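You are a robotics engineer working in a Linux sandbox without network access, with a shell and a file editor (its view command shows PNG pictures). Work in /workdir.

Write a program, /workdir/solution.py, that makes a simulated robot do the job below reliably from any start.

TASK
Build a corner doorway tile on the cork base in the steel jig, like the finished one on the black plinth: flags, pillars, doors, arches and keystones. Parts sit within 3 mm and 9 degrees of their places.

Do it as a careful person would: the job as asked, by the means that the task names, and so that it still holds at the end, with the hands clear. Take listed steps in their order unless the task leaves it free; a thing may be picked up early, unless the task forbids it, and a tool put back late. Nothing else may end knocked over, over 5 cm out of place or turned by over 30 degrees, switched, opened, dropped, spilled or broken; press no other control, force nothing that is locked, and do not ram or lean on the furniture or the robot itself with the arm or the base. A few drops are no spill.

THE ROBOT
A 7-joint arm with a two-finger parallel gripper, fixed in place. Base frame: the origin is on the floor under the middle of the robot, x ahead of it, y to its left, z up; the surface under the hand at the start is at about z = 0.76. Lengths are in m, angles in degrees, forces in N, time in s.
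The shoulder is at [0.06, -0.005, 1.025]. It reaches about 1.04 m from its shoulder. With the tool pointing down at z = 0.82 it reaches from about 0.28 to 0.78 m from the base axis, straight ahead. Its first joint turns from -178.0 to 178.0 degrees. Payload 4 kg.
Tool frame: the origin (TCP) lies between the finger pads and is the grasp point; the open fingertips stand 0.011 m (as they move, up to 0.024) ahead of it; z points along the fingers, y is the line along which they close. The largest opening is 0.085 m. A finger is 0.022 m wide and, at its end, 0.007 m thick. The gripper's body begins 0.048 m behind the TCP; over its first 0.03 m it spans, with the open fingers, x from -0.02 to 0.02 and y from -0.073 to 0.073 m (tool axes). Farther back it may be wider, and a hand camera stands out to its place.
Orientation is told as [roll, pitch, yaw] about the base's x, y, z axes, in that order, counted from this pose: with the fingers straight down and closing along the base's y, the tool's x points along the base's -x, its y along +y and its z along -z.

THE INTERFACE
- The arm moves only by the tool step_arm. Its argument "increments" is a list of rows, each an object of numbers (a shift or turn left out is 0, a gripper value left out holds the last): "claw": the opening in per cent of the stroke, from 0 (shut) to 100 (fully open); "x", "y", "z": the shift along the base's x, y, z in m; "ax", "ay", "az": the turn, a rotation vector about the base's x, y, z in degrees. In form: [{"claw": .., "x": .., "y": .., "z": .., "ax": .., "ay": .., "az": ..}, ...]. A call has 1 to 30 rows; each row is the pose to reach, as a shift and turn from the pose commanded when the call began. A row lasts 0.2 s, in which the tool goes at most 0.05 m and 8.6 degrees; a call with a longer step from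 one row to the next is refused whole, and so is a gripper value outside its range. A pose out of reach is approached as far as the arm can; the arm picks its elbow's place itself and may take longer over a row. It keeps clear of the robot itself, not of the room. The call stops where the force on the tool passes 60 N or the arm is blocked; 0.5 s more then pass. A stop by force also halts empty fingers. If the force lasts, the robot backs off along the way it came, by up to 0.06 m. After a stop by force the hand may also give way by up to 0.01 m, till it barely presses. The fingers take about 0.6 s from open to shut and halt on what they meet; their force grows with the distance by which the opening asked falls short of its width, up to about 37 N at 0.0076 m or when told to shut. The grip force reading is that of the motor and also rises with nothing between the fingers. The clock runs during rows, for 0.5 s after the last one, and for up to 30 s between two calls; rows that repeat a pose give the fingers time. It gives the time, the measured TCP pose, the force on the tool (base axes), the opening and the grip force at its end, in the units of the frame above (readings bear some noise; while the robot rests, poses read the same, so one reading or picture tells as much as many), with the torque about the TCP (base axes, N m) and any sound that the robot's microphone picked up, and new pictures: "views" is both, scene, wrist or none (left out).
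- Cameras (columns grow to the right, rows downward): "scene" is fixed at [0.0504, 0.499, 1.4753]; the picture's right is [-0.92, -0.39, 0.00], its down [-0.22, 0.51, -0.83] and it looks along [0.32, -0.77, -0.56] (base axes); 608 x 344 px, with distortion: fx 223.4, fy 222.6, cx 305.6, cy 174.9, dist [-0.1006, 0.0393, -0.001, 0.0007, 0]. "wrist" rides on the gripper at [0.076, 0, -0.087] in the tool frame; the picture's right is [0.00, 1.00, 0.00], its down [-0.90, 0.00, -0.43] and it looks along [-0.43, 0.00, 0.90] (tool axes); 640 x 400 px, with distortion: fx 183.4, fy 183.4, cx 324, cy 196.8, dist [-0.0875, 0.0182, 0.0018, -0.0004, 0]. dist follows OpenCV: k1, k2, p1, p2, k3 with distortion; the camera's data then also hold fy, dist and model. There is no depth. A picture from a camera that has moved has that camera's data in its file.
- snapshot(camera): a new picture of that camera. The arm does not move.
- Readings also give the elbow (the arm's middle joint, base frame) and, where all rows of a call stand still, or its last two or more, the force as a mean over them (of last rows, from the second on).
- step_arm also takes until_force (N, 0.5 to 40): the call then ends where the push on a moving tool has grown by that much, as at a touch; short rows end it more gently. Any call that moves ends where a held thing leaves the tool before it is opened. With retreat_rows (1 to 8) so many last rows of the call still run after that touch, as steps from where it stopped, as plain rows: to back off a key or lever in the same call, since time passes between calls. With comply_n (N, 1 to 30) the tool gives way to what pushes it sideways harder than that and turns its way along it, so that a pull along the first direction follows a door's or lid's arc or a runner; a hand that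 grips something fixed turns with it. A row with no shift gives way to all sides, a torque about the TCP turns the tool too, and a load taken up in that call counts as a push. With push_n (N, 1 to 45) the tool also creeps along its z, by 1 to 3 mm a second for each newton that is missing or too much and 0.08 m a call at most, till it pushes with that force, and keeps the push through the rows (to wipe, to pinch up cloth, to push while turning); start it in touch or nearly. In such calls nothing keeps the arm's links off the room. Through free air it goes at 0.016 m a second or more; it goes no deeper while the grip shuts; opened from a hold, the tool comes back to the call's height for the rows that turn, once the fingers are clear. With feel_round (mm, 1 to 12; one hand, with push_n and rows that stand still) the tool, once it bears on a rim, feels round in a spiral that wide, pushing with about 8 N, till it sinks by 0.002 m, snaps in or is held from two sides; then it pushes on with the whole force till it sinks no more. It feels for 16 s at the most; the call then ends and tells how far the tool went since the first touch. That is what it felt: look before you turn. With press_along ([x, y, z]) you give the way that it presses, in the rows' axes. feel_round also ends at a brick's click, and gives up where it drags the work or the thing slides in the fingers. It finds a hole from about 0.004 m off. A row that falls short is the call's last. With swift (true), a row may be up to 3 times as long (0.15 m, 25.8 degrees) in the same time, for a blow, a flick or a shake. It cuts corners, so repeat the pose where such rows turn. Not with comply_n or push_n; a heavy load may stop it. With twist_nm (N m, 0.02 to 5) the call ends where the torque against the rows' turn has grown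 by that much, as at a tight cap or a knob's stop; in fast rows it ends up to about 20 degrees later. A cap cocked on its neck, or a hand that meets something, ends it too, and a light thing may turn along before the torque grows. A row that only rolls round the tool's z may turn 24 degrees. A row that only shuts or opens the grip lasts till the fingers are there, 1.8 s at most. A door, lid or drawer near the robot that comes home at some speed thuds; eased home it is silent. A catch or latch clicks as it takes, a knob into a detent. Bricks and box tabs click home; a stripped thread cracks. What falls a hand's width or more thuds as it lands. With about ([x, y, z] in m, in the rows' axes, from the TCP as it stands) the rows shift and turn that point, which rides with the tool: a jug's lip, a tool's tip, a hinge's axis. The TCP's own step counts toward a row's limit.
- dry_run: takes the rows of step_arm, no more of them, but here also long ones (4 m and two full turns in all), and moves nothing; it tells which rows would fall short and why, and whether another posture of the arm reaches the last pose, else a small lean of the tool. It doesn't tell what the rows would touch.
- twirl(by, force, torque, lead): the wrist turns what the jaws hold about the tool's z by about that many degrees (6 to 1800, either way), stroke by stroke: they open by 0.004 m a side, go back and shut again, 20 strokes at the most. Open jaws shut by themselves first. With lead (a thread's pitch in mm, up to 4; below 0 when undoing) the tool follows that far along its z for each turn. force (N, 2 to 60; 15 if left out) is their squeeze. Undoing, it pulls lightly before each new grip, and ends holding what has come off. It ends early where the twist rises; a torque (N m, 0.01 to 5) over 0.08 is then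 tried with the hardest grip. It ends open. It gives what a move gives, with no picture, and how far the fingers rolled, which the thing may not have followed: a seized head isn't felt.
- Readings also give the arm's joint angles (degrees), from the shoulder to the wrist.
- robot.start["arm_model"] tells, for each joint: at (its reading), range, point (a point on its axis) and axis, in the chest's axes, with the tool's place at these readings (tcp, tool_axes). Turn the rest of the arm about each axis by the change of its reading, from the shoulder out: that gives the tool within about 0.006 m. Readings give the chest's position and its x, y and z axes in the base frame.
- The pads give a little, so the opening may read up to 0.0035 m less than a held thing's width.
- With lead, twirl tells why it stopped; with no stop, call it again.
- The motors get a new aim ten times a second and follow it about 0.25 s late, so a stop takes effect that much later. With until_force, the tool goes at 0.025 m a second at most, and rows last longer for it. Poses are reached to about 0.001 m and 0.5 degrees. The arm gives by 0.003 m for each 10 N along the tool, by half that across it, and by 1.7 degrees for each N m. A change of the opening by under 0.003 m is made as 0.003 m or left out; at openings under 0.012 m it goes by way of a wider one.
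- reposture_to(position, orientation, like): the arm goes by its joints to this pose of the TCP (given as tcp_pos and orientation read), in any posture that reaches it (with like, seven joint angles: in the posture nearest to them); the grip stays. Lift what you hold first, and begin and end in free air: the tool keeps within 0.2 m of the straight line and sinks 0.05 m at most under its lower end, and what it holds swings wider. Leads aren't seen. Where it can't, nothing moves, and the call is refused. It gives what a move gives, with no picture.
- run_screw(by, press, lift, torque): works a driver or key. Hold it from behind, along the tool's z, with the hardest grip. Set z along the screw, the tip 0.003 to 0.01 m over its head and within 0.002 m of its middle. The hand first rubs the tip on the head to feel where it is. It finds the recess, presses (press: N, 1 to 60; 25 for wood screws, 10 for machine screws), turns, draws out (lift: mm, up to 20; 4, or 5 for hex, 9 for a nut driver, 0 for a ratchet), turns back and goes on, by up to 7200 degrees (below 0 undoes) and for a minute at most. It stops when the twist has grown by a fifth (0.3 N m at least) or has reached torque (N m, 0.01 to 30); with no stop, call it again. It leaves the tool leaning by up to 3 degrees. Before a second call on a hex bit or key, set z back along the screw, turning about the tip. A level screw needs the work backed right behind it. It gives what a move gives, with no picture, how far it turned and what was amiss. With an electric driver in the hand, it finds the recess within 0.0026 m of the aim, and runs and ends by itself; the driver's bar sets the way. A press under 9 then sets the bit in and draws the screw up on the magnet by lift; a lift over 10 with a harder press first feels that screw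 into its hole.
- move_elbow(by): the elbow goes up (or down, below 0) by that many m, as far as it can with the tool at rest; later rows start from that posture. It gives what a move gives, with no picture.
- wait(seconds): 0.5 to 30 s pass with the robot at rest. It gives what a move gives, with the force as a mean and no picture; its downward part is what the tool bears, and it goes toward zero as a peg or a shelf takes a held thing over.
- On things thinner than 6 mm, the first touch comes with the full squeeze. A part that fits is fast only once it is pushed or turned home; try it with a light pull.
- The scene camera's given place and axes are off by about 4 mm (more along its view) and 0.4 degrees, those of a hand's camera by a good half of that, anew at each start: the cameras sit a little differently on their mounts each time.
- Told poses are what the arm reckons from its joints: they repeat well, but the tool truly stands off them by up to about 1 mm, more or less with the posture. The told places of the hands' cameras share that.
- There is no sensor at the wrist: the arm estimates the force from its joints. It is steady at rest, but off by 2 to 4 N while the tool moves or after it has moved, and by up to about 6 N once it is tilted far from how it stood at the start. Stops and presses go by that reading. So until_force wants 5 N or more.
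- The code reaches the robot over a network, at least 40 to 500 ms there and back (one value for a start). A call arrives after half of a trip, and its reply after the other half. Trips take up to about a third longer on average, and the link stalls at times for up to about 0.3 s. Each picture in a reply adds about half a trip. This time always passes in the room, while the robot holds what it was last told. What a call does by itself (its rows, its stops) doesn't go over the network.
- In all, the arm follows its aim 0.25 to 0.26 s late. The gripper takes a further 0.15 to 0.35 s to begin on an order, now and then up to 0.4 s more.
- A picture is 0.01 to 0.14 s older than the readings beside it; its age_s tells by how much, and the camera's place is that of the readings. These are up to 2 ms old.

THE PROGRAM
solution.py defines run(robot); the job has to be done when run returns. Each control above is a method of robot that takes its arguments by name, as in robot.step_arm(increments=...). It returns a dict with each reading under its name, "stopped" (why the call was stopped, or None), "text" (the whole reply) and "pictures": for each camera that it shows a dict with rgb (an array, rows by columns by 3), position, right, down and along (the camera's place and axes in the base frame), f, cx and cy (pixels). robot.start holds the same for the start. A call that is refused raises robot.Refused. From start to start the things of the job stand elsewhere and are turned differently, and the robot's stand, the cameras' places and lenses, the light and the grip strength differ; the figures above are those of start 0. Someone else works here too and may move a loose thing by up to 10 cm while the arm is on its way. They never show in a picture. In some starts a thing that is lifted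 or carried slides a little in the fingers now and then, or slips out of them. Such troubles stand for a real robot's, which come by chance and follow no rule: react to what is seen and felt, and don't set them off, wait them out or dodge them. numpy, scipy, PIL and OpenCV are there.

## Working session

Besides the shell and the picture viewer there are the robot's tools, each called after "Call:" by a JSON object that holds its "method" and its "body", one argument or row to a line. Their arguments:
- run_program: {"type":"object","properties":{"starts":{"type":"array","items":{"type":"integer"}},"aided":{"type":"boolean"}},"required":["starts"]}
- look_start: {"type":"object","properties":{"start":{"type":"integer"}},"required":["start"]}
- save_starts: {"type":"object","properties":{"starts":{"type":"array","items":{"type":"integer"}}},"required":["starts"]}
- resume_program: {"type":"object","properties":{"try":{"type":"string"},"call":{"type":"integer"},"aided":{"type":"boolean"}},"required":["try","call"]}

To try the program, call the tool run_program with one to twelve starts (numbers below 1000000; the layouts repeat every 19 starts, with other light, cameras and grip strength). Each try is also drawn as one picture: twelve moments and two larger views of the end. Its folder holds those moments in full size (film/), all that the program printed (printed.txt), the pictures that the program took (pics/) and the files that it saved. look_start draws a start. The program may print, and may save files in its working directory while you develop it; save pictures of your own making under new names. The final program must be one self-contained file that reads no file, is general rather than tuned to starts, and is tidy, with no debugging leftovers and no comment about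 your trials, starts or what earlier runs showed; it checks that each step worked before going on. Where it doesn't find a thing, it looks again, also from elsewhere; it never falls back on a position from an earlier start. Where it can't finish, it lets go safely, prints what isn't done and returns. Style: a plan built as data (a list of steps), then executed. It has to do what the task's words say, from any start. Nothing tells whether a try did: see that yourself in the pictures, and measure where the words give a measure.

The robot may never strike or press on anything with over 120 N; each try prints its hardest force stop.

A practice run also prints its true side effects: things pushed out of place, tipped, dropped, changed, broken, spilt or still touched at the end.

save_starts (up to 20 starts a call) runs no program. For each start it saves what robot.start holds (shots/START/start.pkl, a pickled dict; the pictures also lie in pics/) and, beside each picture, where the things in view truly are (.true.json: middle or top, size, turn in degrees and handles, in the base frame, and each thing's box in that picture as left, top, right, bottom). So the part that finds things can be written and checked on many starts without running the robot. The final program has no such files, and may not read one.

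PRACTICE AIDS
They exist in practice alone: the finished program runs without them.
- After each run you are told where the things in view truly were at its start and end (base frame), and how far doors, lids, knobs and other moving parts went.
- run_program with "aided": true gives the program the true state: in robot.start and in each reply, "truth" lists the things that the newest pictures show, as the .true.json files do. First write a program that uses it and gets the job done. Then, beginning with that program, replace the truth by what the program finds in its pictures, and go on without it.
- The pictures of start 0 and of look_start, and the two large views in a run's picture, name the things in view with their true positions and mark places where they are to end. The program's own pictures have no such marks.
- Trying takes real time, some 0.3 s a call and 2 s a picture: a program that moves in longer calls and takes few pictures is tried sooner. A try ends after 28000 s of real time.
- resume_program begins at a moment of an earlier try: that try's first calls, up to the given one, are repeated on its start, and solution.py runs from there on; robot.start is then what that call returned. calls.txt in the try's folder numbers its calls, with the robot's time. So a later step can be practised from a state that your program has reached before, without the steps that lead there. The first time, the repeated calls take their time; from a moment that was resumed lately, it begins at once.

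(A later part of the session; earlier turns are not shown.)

```bash
cd /workdir; cat src/c_vision.py src/d_search.py
```

```text
# ---------------------------------------------------------------- pictures and model fitting

def blur(image, sigma):
    return cv2.GaussianBlur(image, (0, 0), sigma, borderType=cv2.BORDER_REPLICATE)


def grow(mask, by):
    return cv2.dilate(mask.astype(np.uint8), cv2.getStructuringElement(cv2.MORPH_ELLIPSE, (2 * by + 1,) * 2)) > 0


def features(colour):
    """Log brightness and warmth per brightness, each scaled to its usual scatter."""
    bright = colour[..., 0] + 0.25
    warm = colour[..., 1] / bright
    return np.dstack([np.log(bright) / 0.09, warm / (1 + 2.5 * np.abs(warm)) / 0.025])


class Camera:
    """The hand camera: its told mount, the error of that mount, and its blur in pixels."""
    mount = Pose(np.array([75.7, 0, -86.9]), ry(-25.5) @ rz(90))

    def __init__(self):
        self.error, self.blur = np.zeros(6), 0.8


def told_pose(data):
    axes = np.column_stack([data['right'], data['down'], data['along']])
    return Pose(1000 * np.array(data['position']), Rotation.from_matrix(axes).as_matrix())


class Picture:
    def __init__(self, data, camera, opening):
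        self.data, self.camera, self.told = data, camera, told_pose(data)
        self.tool = self.told @ camera.mount.inverse()
        rgb = data['rgb'].astype(np.float32)
        self.free = np.ones(rgb.shape[:2], np.uint8)
        for spans in hand_boxes(opening)[:7]:
            outline = cv2.convexHull(np.int32(self.project(self.tool.apply(box_points(spans, 12)))))
            cv2.fillConvexPoly(self.free, outline, 0)
        self.free = cv2.erode(self.free, np.ones((3, 3), np.uint8), borderValue=0)
        glare = (rgb.min(2) > 225) & (rgb.max(2) > 252)
        rgb /= self.mat_colour(rgb)
        bright = rgb.mean(2)
        self.colour = np.dstack([bright, np.where(glare, bright * STEEL[1] / STEEL[0], rgb[..., 0] - rgb[..., 2])])
        self.tint = rgb[..., 1] - self.colour[..., 0]

    def mat_colour(self, rgb):
        pixels = blur(rgb, 1.5)[::3, ::3][self.free[::3, ::3] > 0] + 0.5
        coolness = pixels[:, 2] / pixels[:, 0]
        mat = np.median(pixels[coolness >= np.percentile(coolness, 75)], axis=0)
        for _ in range(3):
            ratio = pixels / mat
            bright = ratio.mean(1, keepdims=True)
            like = (np.abs(bright[:, 0] - 1) < 0.35) & (np.abs(ratio / bright - 1).max(1) < 0.05)
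            if like.any():
                mat = np.median(pixels[like], axis=0)
        return mat

    @property
    def pose(self):
        return self.told @ Pose(self.camera.error[:3], Rotation.from_rotvec(self.camera.error[3:]).as_matrix())

    def project(self, points):
        q = self.pose.inverse().apply(points)
        z = np.maximum(q[..., 2], 1e-3)
        x, y = q[..., 0] / z, q[..., 1] / z
        k1, k2, p1, p2, k3 = self.data['dist']
        r = x * x + y * y
        g = 1 + r * (k1 + r * (k2 + r * k3))
        u = self.data['cx'] + self.data['f'] * (x * g + 2 * p1 * x * y + p2 * (r + 2 * x * x))
        v = self.data['cy'] + self.data['fy'] * (y * g + p1 * (r + 2 * y * y) + 2 * p2 * x * y)
        return np.clip(np.stack([u, v], -1), -3000, 3000).astype(np.float32)

    def sample(self, image, pixels, how=cv2.INTER_LINEAR):
        return cv2.remap(image, pixels, None, how)

    def shows(self, points):
        """The share of these points that lies in the picture and clear of the hand."""
        return self.sample(self.free, self.project(points[None]), cv2.INTER_NEAREST).mean()


Layer = namedtuple('Layer', 'near colour side')


class Crop:
    """A picture resampled as if its camera looked straight at a point, with the known things drawn to match."""

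    def __init__(self, picture, centre, radius, step, others=()):
        eye = picture.pose
        along = unit(centre - eye.p)
        right = unit(np.cross(eye.R[:, 1], along))
        self.frame = Pose(eye.p, np.column_stack([right, np.cross(along, right), along]))
        depth = length(centre - eye.p)
        self.step, self.focal = step, depth / step
        self.half = int(radius / math.sqrt(max(0.3, 1 - (radius / depth) ** 2)) / step) + 1
        self.slopes = np.arange(-self.half, self.half + 1, dtype=np.float32) / np.float32(self.focal)
        self.rays = np.stack(np.broadcast_arrays(self.slopes, self.slopes[:, None], np.float32(1)), -1)
        pixels = picture.project(self.frame.apply(self.rays * depth))
        zoom = max(0.05, math.sqrt(abs(np.linalg.det(pixels[self.half:, self.half:][[0, 1], [1, 0]] - pixels[self.half, self.half]))))
        smoothing = max(0.01, 0.45 * math.sqrt(max(0, zoom ** 2 - 1)))
        self.blur = math.hypot(picture.camera.blur, smoothing) / zoom
        self.seen = np.maximum(picture.sample(blur(picture.colour, smoothing) if smoothing > 0.3 else picture.colour, pixels), np.float32([0, -9]))
        self.valid = picture.sample(picture.free, pixels, cv2.INTER_NEAREST) > 0
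        size = self.valid.shape
        layer = Layer(np.zeros(size, np.float32), np.full(size + (2,), MAT, np.float32), np.zeros(size, int))
        self.behind = self.draw(layer, others)

    def project(self, points):
        q = self.frame.inverse().apply(points)
        return q[..., :2] / np.maximum(q[..., 2:], 1.0) * self.focal + self.half

    def draw(self, base, bodies):
        """Cast the crop's rays at bodies, over what is drawn already; near is the inverse depth."""
        near, colour, side = base.near.copy(), base.colour.copy(), base.side.copy()
        for body in bodies:
            shape, pose = body.shape, self.frame.inverse() @ body.pose
            middle = pose.apply(shape.centre)
            if length(middle[:2]) - 1.5 * shape.radius > 1.42 * self.slopes[-1] * middle[2]:
                continue
            normals = shape.planes[:, :3] @ pose.R.T
            offsets = normals @ pose.p - shape.planes[:, 3]
            planes = np.float32(normals / np.where(offsets == 0, 1e-6, offsets)[:, None])
            face = np.full(near.shape, -1)
            for corners, own in shape.pieces:
                q = pose.apply(corners)
                outline = q[:, :2] / np.maximum(q[:, 2:], 1.0) * self.focal + self.half
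                (x0, y0), (x1, y1) = np.maximum(outline.min(0), 0).astype(int), np.maximum(outline.max(0) + 1, 0).astype(int)
                front, (a, b, c) = offsets[own] < 0, planes[own].T[..., None, None]
                hits = a * self.slopes[x0:x1] + (b * self.slopes[y0:y1, None] + c)
                if hits.size and front.any():
                    entries = hits[front]
                    entry = entries.min(0)
                    met = entry > np.maximum(hits[~front].max(0), near[y0:y1, x0:x1])
                    near[y0:y1, x0:x1][met] = entry[met]
                    face[y0:y1, x0:x1][met] = own.start + np.flatnonzero(front)[entries[:, met].argmin(0)]
            met = face >= 0
            faces = face[met]
            points = pose.inverse().apply(self.rays[met] / near[met][:, None])
            height = np.maximum(points @ body.pose.R[2] + body.pose.p[2] - TABLE, 0)
            aside = 1 - (shape.planes[:, :3] @ body.pose.R[2])[faces]
            shade = np.maximum(0.25, 1 - aside * (0.34 + 0.25 * np.exp(-height / 7)))
            colour[met] = shape.colour_at(points, faces) * np.c_[shade, shade * (1 + body.glow * aside * np.exp(-height / 45))]
            side[met] = side.max() + 1 + shape.side_of[faces]
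        return Layer(near, colour, side)

    def expected(self, layer, softness=0.0):
        """The layer as this camera would show it, each side lit as brightly as it is seen."""
        sides, weight, prior = layer.side.ravel(), self.valid.ravel(), 12 / self.step ** 2
        gains = ((np.bincount(sides, weight * self.seen[..., 0].ravel()) + prior)
                 / (np.bincount(sides, weight * blur(layer.colour[..., 0], self.blur).ravel()) + prior))
        lit = layer.colour * np.float32(np.clip(gains, 0.5, 1.6))[layer.side][..., None]
        return features(blur(lit, math.hypot(self.blur, softness / self.step)))

    def misfit(self, expected, softness=0.0):
        """Seen minus expected, with most of the broad shading taken out."""
        seen = blur(self.seen, softness / self.step) if softness else self.seen
        rest = (features(seen) - expected) * self.valid[..., None]
        return (rest - np.float32([0.85, 0.4]) * blur(rest, 3.5 / self.step)) * self.valid[..., None]

    def pull(self, bodies, about, softness):
        """Normal equations for the twist about a point that makes bodies fit this crop better."""
        layer = self.draw(self.behind, bodies)
        own = layer.near > self.behind.near
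        zone = grow(own, math.ceil((1.0 + 1.5 * softness) / self.step)) & self.valid
        zone &= cv2.dilate(layer.near * own, np.ones((2 * math.ceil((1.0 + 1.5 * softness) / self.step) + 1,) * 2)) > 0.97 * layer.near
        if not zone.any():
            return np.zeros((6, 6)), np.zeros(6)
        expected = self.expected(layer, softness)
        rest = self.misfit(expected, softness)[zone]
        size = 2 * math.ceil((1.0 + 1.5 * softness) / self.step) + 1
        near = np.where(own, layer.near, cv2.dilate(layer.near * own, np.ones((size, size))))[zone]
        gx, gy = (cv2.Sobel(expected, -1, *order, ksize=1, scale=0.5)[zone] for order in ((1, 0), (0, 1)))
        rays = self.rays[zone]
        shift = np.stack([-gx, -gy, gx * rays[:, :1] + gy * rays[:, 1:2]], -1) * (self.focal * near)[:, None, None] @ self.frame.R.T
        arms = self.frame.apply(rays / near[:, None]) - about
        slope = np.concatenate([shift, np.cross(arms[:, None], shift)], -1).reshape(-1, 6)
        weighted = slope.T * (self.step ** 2 / (1 + (rest.ravel() / 2) ** 2))
        return weighted @ slope, weighted @ rest.ravel()

    def costs(self, bodies):
        """The misfit round the bodies without them and with them."""
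        layer = self.draw(self.behind, bodies)
        zone = grow(layer.near > self.behind.near, math.ceil(3 / self.step)) & self.valid
        return np.array([np.log1p((self.misfit(self.expected(drawn))[zone] / 2) ** 2).sum()
                         for drawn in (self.behind, layer)]) * self.step ** 2


ON_TABLE = np.eye(6)[:, [0, 1, 5]]
LEVEL = np.eye(6)[:, [0, 1, 2, 5]]
ANY_WAY = np.eye(6)


class Fit(namedtuple('Fit', 'bodies gain quality')):
    """gain is the misfit that the bodies take away, quality its share of all the misfit round them."""

    @property
    def body(self):
        return self.bodies[0]


def fit(bodies, crops, freedom, softnesses):
    """Move bodies, as one, to where they best explain the crops."""
    if not crops:
        return Fit(bodies, 0.0, 0.0)
    lever = np.array([1, 1, 1] + [bodies[0].shape.radius] * 3)
    for softness in softnesses:
        about = bodies[0].centre
        H, b = map(sum, zip(*(crop.pull(bodies, about, softness) for crop in crops)))
        twist = freedom @ np.linalg.solve(freedom.T @ (H + np.diag(2.0 * lever ** 2)) @ freedom, freedom.T @ b) * 1.3
        twist /= max(1, length(twist * lever) / (1 + 2 * softness))
        bodies = [body.at(body.pose.twisted(twist, about)) for body in bodies]
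    without, within = sum(crop.costs(bodies) for crop in crops)
    return Fit(bodies, without - within, (without - within) / (without + 1))


def calibrate(camera, jig, pictures):
    """Find the error of the camera's mount, its blur and the jig's place together."""
    prior = np.diag([1 / 2.0 ** 2] * 3 + [1 / 0.004 ** 2] * 3 + [0] * 3) * 400
    for step, softness in [(2.0, 4), (2.0, 3), (2.0, 2), (2.0, 2), (1.5, 1), (1.0, 1), (1.0, 0), (0.7, 0), (0.7, 0), (0.7, 0)]:
        H, b = prior.copy(), -prior @ np.r_[camera.error, 0, 0, 0]
        for picture in pictures:
            own_H, own_b = Crop(picture, jig.centre, 95, step).pull([jig], jig.centre, softness)
            eye, arm = picture.pose, jig.centre - picture.pose.p
            effect = np.c_[-np.block([[eye.R, np.cross(eye.R.T, arm).T], [np.zeros((3, 3)), eye.R]]), ON_TABLE]
            H, b = H + effect.T @ own_H @ effect, b + effect.T @ own_b
        change = np.linalg.solve(H, b) * 1.2
        camera.error = camera.error + change[:6]
        jig = jig.at(jig.pose.twisted(ON_TABLE @ change[6:], jig.centre))
        if softness == 0 and step == 1.0:
            misfits = {}
            for camera.blur in np.arange(0.5, 1.9, 0.15):
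                misfits[camera.blur] = sum(Crop(picture, jig.centre, 95, 1.0).costs([jig])[1] for picture in pictures[:2])
            camera.blur = min(misfits, key=misfits.get)
    return jig


# ---------------------------------------------------------------- finding things

def nearest_views(pictures, point, count=4):
    around_point = point + 15 * np.vstack([np.eye(3), -np.eye(3)])
    showing = [picture for picture in pictures if picture.shows(around_point) > 0.8]
    return sorted(showing, key=lambda picture: length(picture.pose.p - point))[:count]


def refine(body, views, others, freedom, softnesses=(2, 1, 1, 0.5, 0, 0), step=0.8):
    return fit([body], [Crop(view, body.centre, body.shape.radius + 12, step, others) for view in views], freedom, softnesses)


def resting(kind, place, rests, every=15):
    return [lying(kind, rz(yaw) @ aligning(up, UP), place) for up in rests for yaw in range(0, 360, every)]


def tumbled(kind, centre, every=20):
    """A body in attitudes spread evenly over all that there are."""
    count = int(41250 / every ** 2)
    ups = [ry(math.degrees(math.acos(1 - (2 * k + 1) / count))) @ rz(137.5 * k) for k in range(count)]
    return [Body(kind, Pose(centre - rz(yaw) @ R @ SHAPES[kind].centre, rz(yaw) @ R)) for R in ups for yaw in range(0, 360, every)]


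def shifts_within(reach, pitch, heights=(0,)):
    steps = np.arange(-reach, reach + 0.1, pitch)
    return np.array(list(itertools.product(steps, steps, heights)))


def match(guesses, shifts, pictures, others, step):
    """Slide a drawing of each guess over the pictures; give the guesses at their best shifts, best first."""
    centre = np.mean([guess.centre for guess in guesses], axis=0)
    size = max(guess.shape.radius + length(guess.centre - centre) for guess in guesses) + 3 * step
    reach = np.linalg.norm(shifts, axis=1).max()
    costs = np.zeros((2, len(guesses), len(shifts)), np.float32)
    for picture in pictures:
        crop, stencil = Crop(picture, centre, size + reach, step, others), Crop(picture, centre, size, step)
        plain = features(blur(crop.behind.colour, crop.blur + 0.5))
        seen = features(blur(crop.seen, 0.5))
        seen, plain = np.where(crop.valid[..., None], seen, plain) * TRUST, plain * TRUST
        energy, unexplained = (seen ** 2).sum(2), ((seen - plain) ** 2).sum(2)
        places = (crop.project(centre + shifts) - stencil.half).T[::-1]
        for k, guess in enumerate(guesses):
            layer = stencil.draw(stencil.behind, [guess])
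            own, ring = layer.near > 0, grow(layer.near > 0, 2)
            drawn = features(blur(layer.colour, crop.blur + 0.5)) * TRUST * own[..., None]
            inside, outside = np.float32(own), np.float32(ring & ~own)
            rim, body = (cv2.matchTemplate(unexplained, mask, cv2.TM_CCORR) for mask in (outside, inside))
            left = cv2.matchTemplate(energy, inside, cv2.TM_CCORR) - 2 * cv2.matchTemplate(seen, drawn, cv2.TM_CCORR) + (drawn ** 2).sum()
            for row, cost in enumerate((left + rim, body + rim)):
                costs[row, k] += ndimage.map_coordinates(cost, places, order=1, mode='nearest')
    shares = (costs[0] + 1) / (costs[1] + 1)
    return [(guesses[k].at(guesses[k].pose.shifted(shifts[shares[k].argmin()])), shares[k].min()) for k in np.argsort(shares.min(1))]


TRUST = np.float32([0.6, 1.0])


def identify(guesses, shifts, views, others, freedom, keep=6):
    """The best fit that comes of the few most promising of many guesses."""
    chosen = []
    for guess, share in match(guesses, shifts, views[:3], others, 1.6):
        if share > 0.75 or len(chosen) == keep:
            break
        if all(guess.kind != other.kind or length(turn_between(guess.pose.R, other.pose.R)) > 35 for other in chosen):
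            chosen.append(guess)
    rough = sorted((refine(guess, views[:3], others, freedom, (3, 2, 1, 1), 1.3) for guess in chosen), key=merit, reverse=True)
    fine = [refine(found.body, views, others, freedom, (1, 0.5, 0, 0)) for found in rough[:1 + keep // 3]]
    return max(fine, key=merit, default=Fit(guesses[:1], 0.0, 0.0))


def merit(found):
    return found.quality * abs(found.gain) ** 0.25


def as_held(part, pivot, down, picture, others):
    """The part where it is seen to have slid or pivoted between the pads; only a clear change counts."""
    axis, flag = picture.tool.R[:, 1], part.kind in FLAGS
    freedom = np.array([np.r_[down, 0, 0, 0], np.r_[np.cross(axis, part.centre - pivot), axis]]).T
    guesses = [part.at(part.pose.twisted(np.r_[0, 0, 0, angle * axis], pivot)) for angle in np.radians(range(-24, 25, 3))]
    likely = [guess for guess, _ in match(guesses, np.outer(np.arange(-3, 12 if flag else 24), down), [picture], others, 1.0)[:4]]
    crops = [Crop(picture, part.centre + 8 * down, part.shape.radius + 18, 0.5, others)]
    still = fit([part], crops, freedom, ())

    def benefit(found):
        change = length(found.body.centre - part.centre) / 300 + length(turn_between(part.pose.R, found.body.pose.R)) / 300
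        return min(found.quality - still.quality, (found.gain - still.gain) / (abs(found.gain) + 100)) - change

    best = max((fit([start], crops, freedom, (1.5, 1, 0.5, 0, 0, 0)) for start in [part] + likely), key=benefit)
    return best.body if benefit(best) > (0.07 if flag else 0.035) else part


def beyond(now, before):
    """How far features lie outside all that another picture shows at and next to each pixel."""
    kernel = np.ones((3, 3))
    return np.linalg.norm(np.maximum(0, np.maximum(now - cv2.dilate(before, kernel), cv2.erode(before, kernel) - now)), axis=2)


Blob = namedtuple('Blob', 'centre size places')


class Chart:
    """The table from above: where it ends, and how high the things on it stand that have no model."""
    CELL, SIZE, LEVELS, TALLEST = 2.0, 600, np.arange(3.0, 130, 6), 128

    def __init__(self, centre, pictures):
        self.origin = centre[:2] - self.CELL * self.SIZE / 2
        votes = np.zeros((2, self.SIZE, self.SIZE))
        for picture in pictures:
            crop, bare, _ = self.read(picture, [])
            votes += [self.warp(crop, bare, 0), self.warp(crop, crop.valid, 0)]
        labels, _ = ndimage.label(~grow(votes[0] < np.maximum(2, 0.8 * votes[1]), 3))
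        sizes = np.bincount(labels.ravel())[1:]
        mat = self.places(*np.nonzero(np.isin(labels, 1 + np.flatnonzero(sizes > 0.1 * sizes.max()))))
        self.table = grow(self.cover(mat), 3)
        self.unseen = ~grow(self.cover(np.vstack([mat, SHOULDER])), 3)
        self.clear, self.odd = np.zeros((2, len(self.LEVELS), self.SIZE, self.SIZE), np.uint8)
        self.clutter = np.zeros((self.SIZE, self.SIZE), np.float32)
        self.first_views, self.first_known = [], []

    def cells(self, points):
        """Row and column indices under points."""
        cells = np.clip(np.rint((points[..., :2] - self.origin) / self.CELL).astype(int), 0, self.SIZE - 1)
        return cells[..., 1], cells[..., 0]

    def places(self, rows, columns):
        return np.stack([self.origin[0] + self.CELL * columns, self.origin[1] + self.CELL * rows, TABLE + 0.0 * rows], -1)

    def cover(self, points):
        outline = cv2.convexHull(np.int32(np.rint((points[:, :2] - self.origin) / self.CELL)))
        return cv2.fillConvexPoly(np.zeros((self.SIZE, self.SIZE), np.uint8), outline, 1) > 0

    def warp(self, crop, image, height, flags=cv2.WARP_INVERSE_MAP):
        """What a crop that looks straight down shows behind each cell at a height."""
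        a, b, c = crop.project(self.places(np.array([0, 0, 1]), np.array([0, 1, 0])) + height * UP)
        size = (self.SIZE, self.SIZE) if flags else crop.valid.shape
        warped = cv2.warpAffine(np.float32(image), np.column_stack([b - a, c - a, a]), size, flags=flags)
        return warped > 0 if image.dtype == bool else warped

    @staticmethod
    def read(picture, known):
        """A view straight down, where it shows bare mat, and where something that isn't known."""
        height = picture.pose.p[2] - TABLE
        crop = Crop(picture, at_height(picture.pose.p, TABLE), 0.84 * height, height / 170, known)
        bright, warm = np.moveaxis(blur(crop.seen, 0.8), -1, 0)
        bare = (np.abs(warm) < 0.03 + 0.045 * bright) & (bright < 1.6) & (bright > 0.35)
        unknown = crop.valid & ~grow(crop.behind.near > 0, 3)
        return crop, bare & unknown, ~bare & unknown

    def carve(self, pictures, known):
        """Whatever no picture looks through to the bare mat may be solid."""
        self.clear[:] = self.odd[:] = 0
        for picture in pictures:
            crop, bare, strange = self.read(picture, known)
            on_table = self.warp(crop, ~grow(~self.table, 2), 0, flags=0)
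            bare = ~grow(~bare, 1) & on_table
            for k, height in enumerate(self.LEVELS):
                self.clear[k] += self.warp(crop, bare, height)
                self.odd[k] += self.warp(crop, strange & on_table, height)
        solid = np.logical_and.accumulate(self.clear == 0) & ndimage.binary_opening((self.clear[0] == 0) & (self.odd[0] >= 2), iterations=2)
        self.clutter = np.float32(np.minimum(solid.sum(0) * 6 + 3 * solid[0], self.TALLEST))

    def blobs(self):
        solid = ((self.odd[1:4] >= 2) & (self.odd[1:4] >= 4 * np.int16(self.clear[1:4]))).any(0) & self.table
        labels, _ = ndimage.label(ndimage.binary_opening(solid, iterations=2))
        for k, box in enumerate(ndimage.find_objects(labels), 1):
            rows, columns = np.nonzero(labels[box] == k)
            places = self.places(rows + box[0].start, columns + box[1].start)
            centre, size, _ = cv2.minAreaRect(np.float32(places[:, :2]))
            yield Blob(at_height(centre, TABLE), np.sort(size), places)

    def novelty(self, picture, first, known):
        """A view straight down, and how far it is from both the known bodies and the first view from there."""
        crop, _, strange = self.read(picture, known)
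        now = features(blur(crop.seen, 0.7))
        novelty = np.where(crop.behind.near > 0, beyond(now, crop.expected(crop.behind, 0.7 * crop.step)), 3 * strange)
        old = self.read(first, self.first_known)[0]
        change = beyond(now, features(blur(old.seen, 0.7)))
        vacated = (old.behind.near > 0) & (crop.behind.near == 0)
        return crop, blur(np.float32(np.minimum(np.minimum(novelty, 3), np.where(vacated, 3, change))), 1.0)

    def is_old(self, found):
        """Whether a find is only something that lay there from the first."""
        views = nearest_views(self.first_views, found.body.centre)
        return refine(found.body, views, self.first_known, ON_TABLE, ()).quality > max(0.2, found.quality - 0.25)

    def suspects(self, pictures, known):
        """The places where most views show something new, the plainest first."""
        levels = self.LEVELS[:18]
        total, count = np.zeros((2, len(levels), self.SIZE, self.SIZE), np.float32)
        for picture, first in zip(pictures, self.first_views):
            crop, novelty = self.novelty(picture, first, known)
            for k, height in enumerate(levels):
                open_view = self.warp(crop, crop.valid & (crop.behind.near * (crop.frame.p[2] - TABLE - height) < 1), height)
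                total[k] += self.warp(crop, novelty, height) * open_view
                count[k] += open_view
        top = ndimage.maximum_filter(self.heights(known, 0) - TABLE, 7)
        scores = total / (count + 0.7) * (levels[:, None, None] < top + 16) * self.table
        score = blur(scores.max(0), 1.5)
        places = []
        while len(places) < 6 and score.max() > 0.5:
            peak = np.unravel_index(score.argmax(), score.shape)
            labels, _ = ndimage.label(score > 0.6 * score[peak])
            rows, columns = np.nonzero(labels == labels[peak])
            near = np.hypot(rows - peak[0], columns - peak[1]) < 70 / self.CELL
            rows, columns = rows[near], columns[near]
            profile = scores[:, rows, columns].sum(1)
            places.append((score[rows, columns].sum(), self.places(rows, columns).mean(0) + UP * np.average(levels, weights=profile ** 4)))
            score[grow(self.cover(self.places(rows, columns)), 4)] = 0
        return [place for _, place in sorted(places, key=lambda weighed: -weighed[0])]

    def heights(self, bodies, leeway):
        """How high each cell is built up, with these bodies and the clutter taken as lower by some leeway."""
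        heights = np.where(self.unseen, np.float32(160), np.maximum(self.clutter - leeway, 0)) + TABLE
        for body in bodies:
            for corners, _ in body.shape.pieces:
                corners = body.pose.apply(corners)
                np.maximum(heights, corners[:, 2].max(), out=heights, where=self.cover(corners))
        return heights


def plan_size(kind):
    return np.sort(np.ptp(SHAPES[kind].corners[:, :2], axis=0))


def tiles(places, pitch):
    """The middles of the squares that these places fill."""
    _, tile, counts = np.unique(np.floor((places - places.min(0)) / pitch), axis=0, return_inverse=True, return_counts=True)
    return [places[tile == k].mean(0) for k in np.flatnonzero(counts > 12)]
```

```bash
cd /workdir; cat src/e_arm.py src/f_grasps.py
```

```text
# ---------------------------------------------------------------- the arm

DOWN = np.diag([-1.0, 1.0, -1.0])
UPPER_ARM, FOREARM, WRIST = 420.8, 314.3, 309.5


class Surprise(Exception):
    """Things are not as they were believed to be."""


class Stuck(Exception):
    """There is no way to go on."""


def facing(yaw):
    """Fingers down, the camera's side towards a heading."""
    return rz(yaw + 180) @ DOWN


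def posture(pose):
    """The joint angles for a tool pose with the elbow straight up."""
    w = pose.p - WRIST * pose.R[:, 2] - SHOULDER
    q4 = math.acos(np.clip((w @ w - UPPER_ARM ** 2 - FOREARM ** 2) / (2 * UPPER_ARM * FOREARM), -1, 1))
    q2 = math.atan2(math.hypot(w[0], w[1]), w[2]) - math.atan2(FOREARM * math.sin(q4), UPPER_ARM + FOREARM * math.cos(q4))
    q1, q2, q4 = heading(w), math.degrees(q2), math.degrees(q4)
    m = ry(-q2 - q4) @ rz(-q1) @ pose.R @ rz(180)
    return np.array([q1, q2, 0, q4, -heading(m[:, 2]), math.degrees(math.acos(np.clip(m[2, 2], -1, 1))), -heading([-m[2, 0], m[2, 1]])])


def blend(start, goal, share, place):
    """A pose at a place, turned part of the way from start to goal without passing the last joint's stop."""
    lean = turn_between(np.eye(3), aligning(start.R[:, 2], goal.R[:, 2]))
    pose = Pose(place, turn(share * lean) @ start.R)
    roll = (1 - share) * posture(start)[6] + share * posture(goal)[6]
    return Pose(place, pose.R @ rz(posture(pose)[6] - roll))


def strain(*poses):
    """How awkward poses are for the arm; infinite if one is out of reach."""
    total = 0.0
    for q in map(posture, poses):
        if not (14 < q[3] < 138 and abs(q[4]) < 95 and 22 < q[5] < 112 and abs(q[6]) < 166):
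            return math.inf
        total += (max(0, 45 - q[3]) / 30) ** 2 + (max(0, 45 - q[5]) / 20) ** 2 + (q[4] / 100) ** 4 + (q[6] / 160) ** 4
    return total / len(poses)


def within_reach(pose):
    """The pose, brought nearer or farther if it has to be."""
    outward = unit((pose.p - SHOULDER) * FLAT)
    nearby = (pose.shifted(shift * outward) for shift in sorted(range(-400, 300, 10), key=abs))
    return next((other for other in nearby if strain(other) < math.inf), pose)


def between(start, goal, pace):
    """Poses along the straight line to goal."""
    for count in itertools.count(max(1, math.ceil(length(goal.p - start.p) / pace))):
        poses = [blend(start, goal, s, start.p + (goal.p - start.p) * s) for s in np.linspace(0, 1, count + 1)]
        if all(length(turn_between(a.R, b.R)) <= 8 for a, b in zip(poses, poses[1:])) or count > 80:
            return poses[1:]


class Arm:
    def __init__(self, robot):
        self.robot, self.camera = robot, Camera()
        told = told_pose(robot.start['pictures']['wrist']) @ Camera.mount.inverse()
        self.reading_offset = told.p - 1000 * np.array(robot.start['tcp_pos'])
        self.note(robot.start)

    def note(self, reply):
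        R = Rotation.from_euler('xyz', reply['orientation'], degrees=True).as_matrix() @ DOWN
        self.pose = Pose(1000 * np.array(reply['tcp_pos']) + self.reading_offset, R)
        self.opening, self.joints = 1000 * reply['grip_width'], reply['joint angles']
        return reply['stopped']

    def move(self, *stops, pace=40, opening=None, guard=None):
        """Go through poses. With a guard, stop where the push has grown by that force, and tell if it did."""
        way = [self.pose]
        for stop in stops:
            way += between(way[-1], stop, pace)
        for first in range(1, len(way), 30):
            leg = way[first:first + 30]
            changes = [np.r_[(pose.p - self.pose.p) / 1000, turn_between(self.pose.R, pose.R)] for pose in leg]
            rows = [dict(zip(('x', 'y', 'z', 'ax', 'ay', 'az'), change.tolist())) for change in changes]
            if opening is not None:
                rows[0]['claw'] = min(100.0, opening / 0.85)
            stopped = self.note(self.robot.step_arm(increments=rows, **({'until_force': guard} if guard else {})))
            if stopped and guard and 'force' in stopped:
                return True
            if stopped or length(leg[-1].p - self.pose.p) > 15 or length(turn_between(self.pose.R, leg[-1].R)) > 6:
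                raise Surprise(stopped or 'the arm fell short')
        return False

    def settle(self, pose):
        for _ in range(4):
            self.move(pose, pace=20)
            if length((pose.p - self.pose.p)[:2]) < 0.4:
                break

    def rise(self, by):
        self.move(self.pose.shifted(by * UP), pace=20)

    def feel_in(self, width):
        self.note(self.robot.step_arm(increments=[{}, {}], push_n=8, feel_round=width, press_along=[0, 0, -1]))
        self.rise(2)

    def grip(self, opening):
        self.note(self.robot.step_arm(increments=[{'claw': min(100.0, opening / 0.85)}]))

    def reposture(self, pose):
        angles = Rotation.from_matrix(pose.R @ DOWN).as_euler('xyz', degrees=True)
        self.note(self.robot.reposture_to(position=(pose.p / 1000).tolist(), orientation=angles.tolist(), like=posture(pose).tolist()))

    def look(self):
        picture = Picture(self.robot.snapshot(camera='wrist')['pictures']['wrist'], self.camera, self.opening)
        self.pose = picture.tool
        return picture

    def over(self, point, yaw, height):
        """The pose that holds the camera over a point with the TCP at a height."""
        return within_reach(Pose(at_height(point - facing(yaw) @ self.camera.mount.p, height), facing(yaw)))


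# ---------------------------------------------------------------- grasps and ways

class Grasp(namedtuple('Grasp', 'tool width slack')):
    """The tool's pose in a part's frame, the part's width there, and the room left beside each pad."""

    @property
    def opening(self):
        return min(84.0, self.width + 2 * self.slack)


@functools.lru_cache(maxsize=None)
def hand_points(opening):
    return np.vstack([box_points(spans, 3 if spans[2][1] > -15 else 8) for spans in hand_boxes(opening)])


def way_in(tool):
    """The steepest way down on which the open jaws pass either side of a part."""
    return unit(tool.R[2, 1] * tool.R[:, 1] - UP)


class Terrain:
    """The heights that the hand has to stay above."""

    def __init__(self, chart, bodies, margin, leeway=0):
        self.chart = chart
        self.heights = ndimage.maximum_filter(chart.heights(bodies, leeway), 1 + 2 * round(margin / chart.CELL))

    def gap(self, points):
        return (points[:, 2] - self.heights[self.chart.cells(points)]).min()

    def admits(self, tool, grasp):
        points = np.vstack([tool.apply(hand_points(round(opening))) for opening in (grasp.width, grasp.opening)])
        return all(self.gap(points - back * way_in(tool)) > 0.5 for back in (0, 10, 20, 35))

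    def route(self, start, goal, radius):
        """A track that keeps over bare table and away from its edge."""
        chart, every = self.chart, 4
        heights = self.heights - TABLE
        lift = np.maximum(*(ndimage.maximum_filter(heights, round(2 * reach / chart.CELL))[::every, ::every] - free
                            for reach, free in ((radius, 0), (60, 50))))
        places = chart.places(*np.indices(heights.shape)[:, ::every, ::every])
        edge = chart.CELL * ndimage.distance_transform_edt(chart.table)[::every, ::every]
        out = np.linalg.norm((places - SHOULDER)[..., :2], axis=-1)
        toll = 1 + 3 * (lift > 0) + lift / 8 + np.maximum(0, 90 - edge) / 10 + np.maximum(0, np.abs(out - 500) - 160) / 8
        here, there = (tuple(index // every for index in chart.cells(point)) for point in (start, goal))
        steps = list(itertools.product((-1, 0, 1), repeat=2))
        cost = np.full(toll.shape, np.inf)
        cost[there] = 0
        for _ in range(2 * len(toll)):
            padded = np.pad(cost, 1, constant_values=np.inf)
            options = [np.roll(padded, (-a, -b), (0, 1))[1:-1, 1:-1] + toll * math.hypot(a, b) for a, b in steps]
            cost = np.min(options, axis=0)
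        track = [start]
        while here != there:
            a, b = min((step for step in steps if any(step)), key=lambda step: options[steps.index(step)][here])
            here = (here[0] + a, here[1] + b)
            track.append(places[here])
        track = ndimage.gaussian_filter1d(np.array(track), 1.5, axis=0, mode='nearest')
        return np.vstack([start, track[2:-2], goal])

    def passage(self, start, goal, track, points, margin):
        """Poses 5 mm apart along a track, each high enough for the points that ride with the tool."""
        run = np.r_[0, np.cumsum(np.linalg.norm(np.diff(track[:, :2], axis=0), axis=1) + 1e-6)]
        swing = max(abs(posture(start)[6] - posture(goal)[6]), length(turn_between(start.R, goal.R)))
        shares = np.linspace(0, 1, 2 + int(max(run[-1] / 5, swing / 2.2)))
        xs, ys = (np.interp(shares * run[-1], run, track[:, k]) for k in (0, 1))
        zs = start.p[2] + (goal.p[2] - start.p[2]) * shares
        poses = [blend(start, goal, share, place) for share, place in zip(shares, np.c_[xs, ys, zs])]
        needed = zs + [margin - self.gap(pose.apply(points)) for pose in poses]
        apart = np.abs(np.subtract.outer(*[np.arange(len(poses))] * 2))
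        lifts = np.maximum((needed - 6 * np.maximum(apart - 3, 0)).max(1) - zs, 0)
        return [pose.shifted(lift * UP) for pose, lift in zip(poses, lifts)]


def width_along(shape, axis):
    return float(np.ptp(shape.corners @ axis))


def alike(part):
    """The part, and the part turned about if it is then the same."""
    return [part, part.at(part.pose @ Pose(np.zeros(3), rz(180)))][:2 if part.kind in ('door', 'keystone') else 1]


def seating_grasp(part, step, seat, middle, terrain, slack, failed):
    """The best way to take an upright part so that it can go straight to its seat."""
    options = []
    for body, yaw, half_turn in itertools.product(alike(part), step.hand_yaws, (0, 180)):
        R = facing(yaw + half_turn)
        width = width_along(part.shape, R[:, 1])
        grasp = Grasp(Pose(np.array(step.fingertips) + tip_ahead(width) * UP, R), width, slack)
        take, put = body.pose @ grasp.tool, seat.pose @ grasp.tool
        cost = (strain(take, take.shifted(50 * UP)) + strain(put, Pose(at_height(put.p, TABLE + 165), put.R))
                + abs(posture(take)[6] - posture(put)[6]) / 600 - put.R[:, 0] @ (middle - put.p) / 100)
        if cost < math.inf and is_new(take, failed) and terrain.admits(take, grasp):
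            options.append((cost + 5 * (not terrain.admits(put.shifted(30 * UP), grasp)), body, grasp))
    return min(options, key=lambda option: option[0])[1:] if options else None


def is_new(tool, failed):
    return all(length(tool.p - other.p) > 5 or length(turn_between(tool.R, other.R)) > 15 for other in failed)


@functools.lru_cache(maxsize=None)
def grip_patch(kind, index):
    """Points midway between the jaws, one for each square millimetre on which both bear."""
    shape, axis = SHAPES[kind], np.eye(3)[index]
    along = shape.skin @ axis
    near, far = (shape.skin[side] * (1 - axis) for side in (along < along.min() + 0.6, along > along.max() - 0.6))
    return near[cKDTree(far).query(near)[0] < 0.8] + axis * shape.centre


@functools.lru_cache(maxsize=32)
def turning_grasps(kind, top, slack):
    """Ways to take a part that lies with a direction on top: like grasps with a side to come up, cheapest first."""
    shape, below, options = SHAPES[kind], -np.array(top), []
    for index, closing in enumerate(np.eye(3)):
        if abs(below @ closing) > 0.7:
            continue
        width, patch = width_along(shape, closing), grip_patch(kind, index)
        down = unit(below - closing * (below @ closing))
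        across = np.cross(closing, down)
        for lean, sign in itertools.product(np.radians(range(-60, 61, 10)), (1, -1)):
            z = down * math.cos(lean) + across * math.sin(lean)
            R = np.column_stack([np.cross(sign * closing, z), sign * closing, z])
            floor = ((shape.corners - shape.centre) @ down).max() - 11 * abs(math.sin(lean))
            tips = np.array([shape.centre + aside * across + (floor - above) * down
                             for aside in range(-36, 37, 3) for above in (1.2, 2.5, 4, 6, 8, 11, 15, 20, 26, 33, 41, 50)])
            x, depth = (np.subtract.outer(tips @ axis, patch @ axis) for axis in (R[:, 0], z))
            bears = (np.abs(x) < 11) & (depth > 0.5) & (depth < 30)
            area = bears.sum(1) + 1e-3
            lever = np.linalg.norm(bears @ patch / area[:, None] - shape.balance, axis=1)
            fine = (area > 8) & (tips @ z - (shape.corners @ z).min() < 48)
            places = tips - tip_ahead(width) * z
            for up in shape.rests:
                slants = np.array([angle_between(z, below), angle_between(z, -up)])
                room = places @ up + (hand_points(round(width)) @ (R.T @ up)).min() - (shape.corners @ up).min()
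                cost = 5 * quarters(up) + 6 / np.sqrt(area) + lever / 40 + ((slants / 75) ** 2).sum() + 0.3 / np.maximum(room, 0.1)
                usable = [k for k in np.argsort(cost) if fine[k] and room[k] > 1]
                if usable and slants.max() < 73:
                    options.append((cost[usable[0]], [Grasp(Pose(places[k], R), width, slack) for k in usable[:40]], up))
    return [option[1:] for option in sorted(options, key=lambda option: option[0])]


def quarters(up):
    """How many quarter turns a part with this side up is from upright."""
    return round(angle_between(up, UP) / 90)


def ways_to_take(part, terrain, slack, failed, most_strain=2):
    """The turning grasps that the arm can make where a part lies, each with its side to come up."""
    for grasps, up in turning_grasps(part.kind, tuple(part.pose.R[2].round(4)), slack):
        tools = [part.pose @ grasp.tool for grasp in grasps]
        if strain(tools[0], tools[0].shifted(60 * UP)) < most_strain:
            fitting = (grasp for grasp, tool in zip(grasps, tools) if is_new(tool, failed) and terrain.admits(tool, grasp))
            yield from ((grasp, up) for grasp in itertools.islice(fitting, 1))
```

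```bash
cd /workdir; cat src/g_bench.py
```

```text
# ---------------------------------------------------------------- the plan, and what is known of the bench

# place and yaw: the seat, in the jig's frame. hand_yaws and fingertips: the grasp, in the part's frame.
# drop: how far above its seat the part may be let go (the last flag's neighbours stop the fingers).
Step = namedtuple('Step', 'name kind place yaw hand_yaws fingertips drop')
PLAN = [
    Step('inner flag', 'plain flag', (19, -19, 12), 0, (0, 90), (0, 0, 1.8), 1.8),
    Step('first jamb flag', 'holed flag', (19, 19, 12), -90, (0,), (-8, 0, 1.8), 1.8),
    Step('second jamb flag', 'holed flag', (-19, -19, 12), 90, (90,), (0, 8, 1.8), 1.8),
    Step('corner flag', 'holed flag', (-19, 19, 12), 0, (0,), (-8, 0, 4), 6.5),
    Step('corner pillar', 'pillar', (-28.5, 28.5, 21), 0, (0, 90), (0, 0, 45), 1.8),
    Step('first jamb', 'jamb', (28.5, 28.5, 21), 0, (0,), (0, 0, 22), 1.8),
    Step('second jamb', 'jamb', (-28.5, -28.5, 21), -90, (0,), (0, 0, 22), 1.8),
    Step('first door', 'door', (0, 28.5, 21), 0, (0,), (0, 0, 36), 1.8),
    Step('second door', 'door', (-28.5, 0, 21), -90, (0,), (0, 0, 36), 1.8),
    Step('first arch', 'arch', (8, 28.5, 69), 0, (0,), (8, 0, 8), 1.8),
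    Step('second arch', 'arch', (-28.5, -8, 69), -90, (0,), (8, 0, 8), 1.8),
    Step('first keystone', 'keystone', (0, 28.5, 85), 0, (0,), (0, 0, 4), 1.8),
    Step('second keystone', 'keystone', (-28.5, 0, 85), -90, (0,), (0, 0, 4), 1.8),
]
PRESS_POINTS = {'plain flag': (0, 0), 'holed flag': (6, -6), 'arch': (17, 0)}


def is_sure(found, discount=0.0):
    usual = {'door': 0.45, 'keystone': 0.66}.get(found.body.kind, 0.6 if found.body.tilt < 5 else 0.5)
    return found.quality > usual - discount


def is_steady(body):
    return any(angle_between(body.pose.R[2], up) < 0.1 for up in body.shape.rests)


def find_jig(picture):
    """The jig, up to quarter turns, anywhere in a picture from above."""
    guesses = [lying('jig', rz(yaw), picture.pose.p) for yaw in range(0, 90, 10)]
    guess, _ = match(guesses, shifts_within(480, 4), [picture], [], 4.0)[0]
    return refine(guess, [picture], [], ON_TABLE, (6, 5, 4, 3, 2, 2, 1), 2.0)


class Bench:
    def __init__(self, jig):
        self.jig, self.loose, self.built, self.chart = jig, [], [], None

    def seat(self, step):
        return Body(step.kind, self.jig.pose @ level_pose(*step.place, step.yaw))

    def assembly(self, but=None):
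        return [self.jig] + [self.seat(step) for step in self.built if step != but]

    def bodies(self, but=None):
        return self.assembly(but) + [body for body in self.loose if body is not but]

    def replace(self, body, *by):
        self.loose = [other for other in self.loose if other is not body] + list(by)

    def wanted(self):
        return Counter(step.kind for step in PLAN if step not in self.built)

    def missing(self):
        lacking = list(self.wanted() - Counter(body.kind for body in self.loose))
        return lacking + ['holder'] * ('door' in lacking and not self.holders())

    def holders(self):
        return [body for body in self.loose if body.kind == 'holder']

    def refit_jig(self, views, held=(), freedom=LEVEL):
        crops = [Crop(view, self.jig.centre + 20 * UP, 100, 0.8, self.loose + list(held)) for view in views]
        found = fit(self.assembly(), crops, freedom, (2, 1, 0.5, 0, 0))
        if found.quality < 0.45:
            raise Surprise('the jig is not where it was')
        self.jig = found.body

    def misplacement(self, step, views):
        """The part as it is seen at a seat, and how far it is off in mm and in degrees."""
        seat = self.seat(step)
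        found = refine(seat, views, self.bodies(but=step), ANY_WAY, (1.5, 1, 1, 0.5, 0, 0))
        return found, length(found.body.centre - seat.centre), length(turn_between(seat.pose.R, found.body.pose.R))

    def reconsider(self, body, views):
        """Fit a loose body anew, against those poses and parts that look most like it."""
        others = self.bodies(but=body)
        found = refine(body, views, others, ON_TABLE if is_steady(body) else ANY_WAY)
        if views and is_steady(body) and body.kind in FLAGS + ('pillar', 'jamb') and found.quality > 0:
            R, kinds = found.body.pose.R, [kind for kind in FLAGS if kind == body.kind or kind in self.wanted()] if body.kind in FLAGS else [body.kind]
            turns = [rz(yaw) @ flip for yaw in (0, 90, 180, 270) for flip in (np.eye(3), ry(180))]
            rivals = [lying(kind, R @ change, found.body.centre) for kind in kinds for change in turns]
            rivals = [rival for rival in rivals if is_steady(rival)]
            found = max(found, identify(rivals, shifts_within(1, 1), views, others, ON_TABLE, 3), key=merit)
        return found

    def is_seen(self, body, picture):
        """False if the picture is clearly better explained without the body."""
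        if picture.shows(body.corners) < 0.9:
            return True
        others = [other for other in self.bodies() if length(other.centre - body.centre) > 0.01]
        without, within = Crop(picture, body.centre, body.shape.radius + 8, 1.2, others).costs([body])
        return within < 1.1 * without + 20

    def review(self, pictures):
        """Keep only what new pictures bear out."""
        for body in list(self.loose):
            found = self.reconsider(body, nearest_views(pictures, body.centre))
            self.replace(body, *([found.body] if is_sure(found, 0.1) else []))
        self.review_seats(pictures)
        surplus = Counter(body.kind for body in self.loose) - self.wanted() - Counter(['holder'])
        self.loose = [body for body in self.loose if body.kind not in surplus]

    def review_seats(self, pictures):
        for step in PLAN:
            if step not in self.built and any(other.kind != step.kind and other not in self.built for other in PLAN[:PLAN.index(step)]):
                break
            found, off, askew = self.misplacement(step, nearest_views(pictures, self.seat(step).centre))
            if step in self.built and (found.quality < 0 or (found.quality > 0.5 and (off > 4 or askew > 12))):
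                self.built.remove(step)
            elif step not in self.built and step.kind in self.missing() and is_sure(found, 0.15) and off < 2.2 and askew < 6:
                self.built.append(step)

    def admit(self, finds):
        """Take the finds that are sure and still wanted, the best first."""
        for found in sorted(finds, key=lambda found: -found.quality):
            if is_sure(found) and found.body.kind in self.missing() and self.is_free(found.body.centre):
                self.loose.append(found.body)

    def is_free(self, place):
        return all(length((body.centre - place)[:2]) > 14 for body in self.loose)

    def upright_at(self, place, reach, fits, pictures):
        """The best fit of a missing thing that stands about a place, of those whose size fits."""
        guesses = [guess for kind in self.missing() if kind != 'door' and fits(plan_size(kind)) for guess in resting(kind, place, [UP])]
        return self.best_of(guesses, shifts_within(reach, 2), pictures)

    def best_of(self, guesses, shifts, pictures, freedom=ON_TABLE):
        views = nearest_views(pictures, guesses[0].centre) if guesses else []
        return [identify(guesses, shifts, views, self.bodies(), freedom)] if views else []

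    def find_doors(self, pictures):
        for holder, side in itertools.product(self.holders(), (-21, 21)):
            door = Body('door', holder.pose @ level_pose(0, side, 5, 0))
            if 'door' in self.missing() and self.is_free(door.centre):
                self.admit(self.best_of([door], np.outer(np.arange(-9, 10), holder.pose.R[:, 0]), pictures))

    def take_stock(self, pictures):
        """Find the parts as they are laid out, first those that stand alone; give back the finds that are in doubt."""
        self.chart.carve(pictures, self.bodies())
        finds = [found for blob in self.chart.blobs() if length(blob.centre - self.jig.centre) < 520
                 for found in self.upright_at(blob.centre, 14, lambda size: np.all(np.abs(blob.size - size - 10) < 20), pictures)]
        self.admit(finds)
        self.find_doors(pictures)
        self.chart.carve(pictures, self.bodies())
        for blob in self.chart.blobs():
            for place in tiles(blob.places, 32):
                if blob.size[1] < 170 and length(place - self.jig.centre) < 450:
                    finds += self.upright_at(place, 22, lambda size: np.all(size < blob.size + 10), pictures)
        self.admit(finds)
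        self.find_doors(pictures)
        return [found.body for found in sorted(finds, key=lambda found: -found.quality) if is_sure(found, 0.25)]

    def lying_at(self, place, pictures):
        """The best fit of a missing thing that rests on the table about a place, whichever side is up."""
        guesses = [guess for kind in self.missing() for guess in resting(kind, place, SHAPES[kind].rests)]
        return self.best_of(guesses, shifts_within(24, 2), pictures)

    def tumbled_at(self, place, pictures):
        """The best fits of missing parts that lie on or against something about a place."""
        shifts = shifts_within(21, 3, range(-15, 16, 3))
        return [found for kind in self.missing() if kind != 'holder' for found in self.best_of(tumbled(kind, place), shifts, pictures, ANY_WAY)]
```

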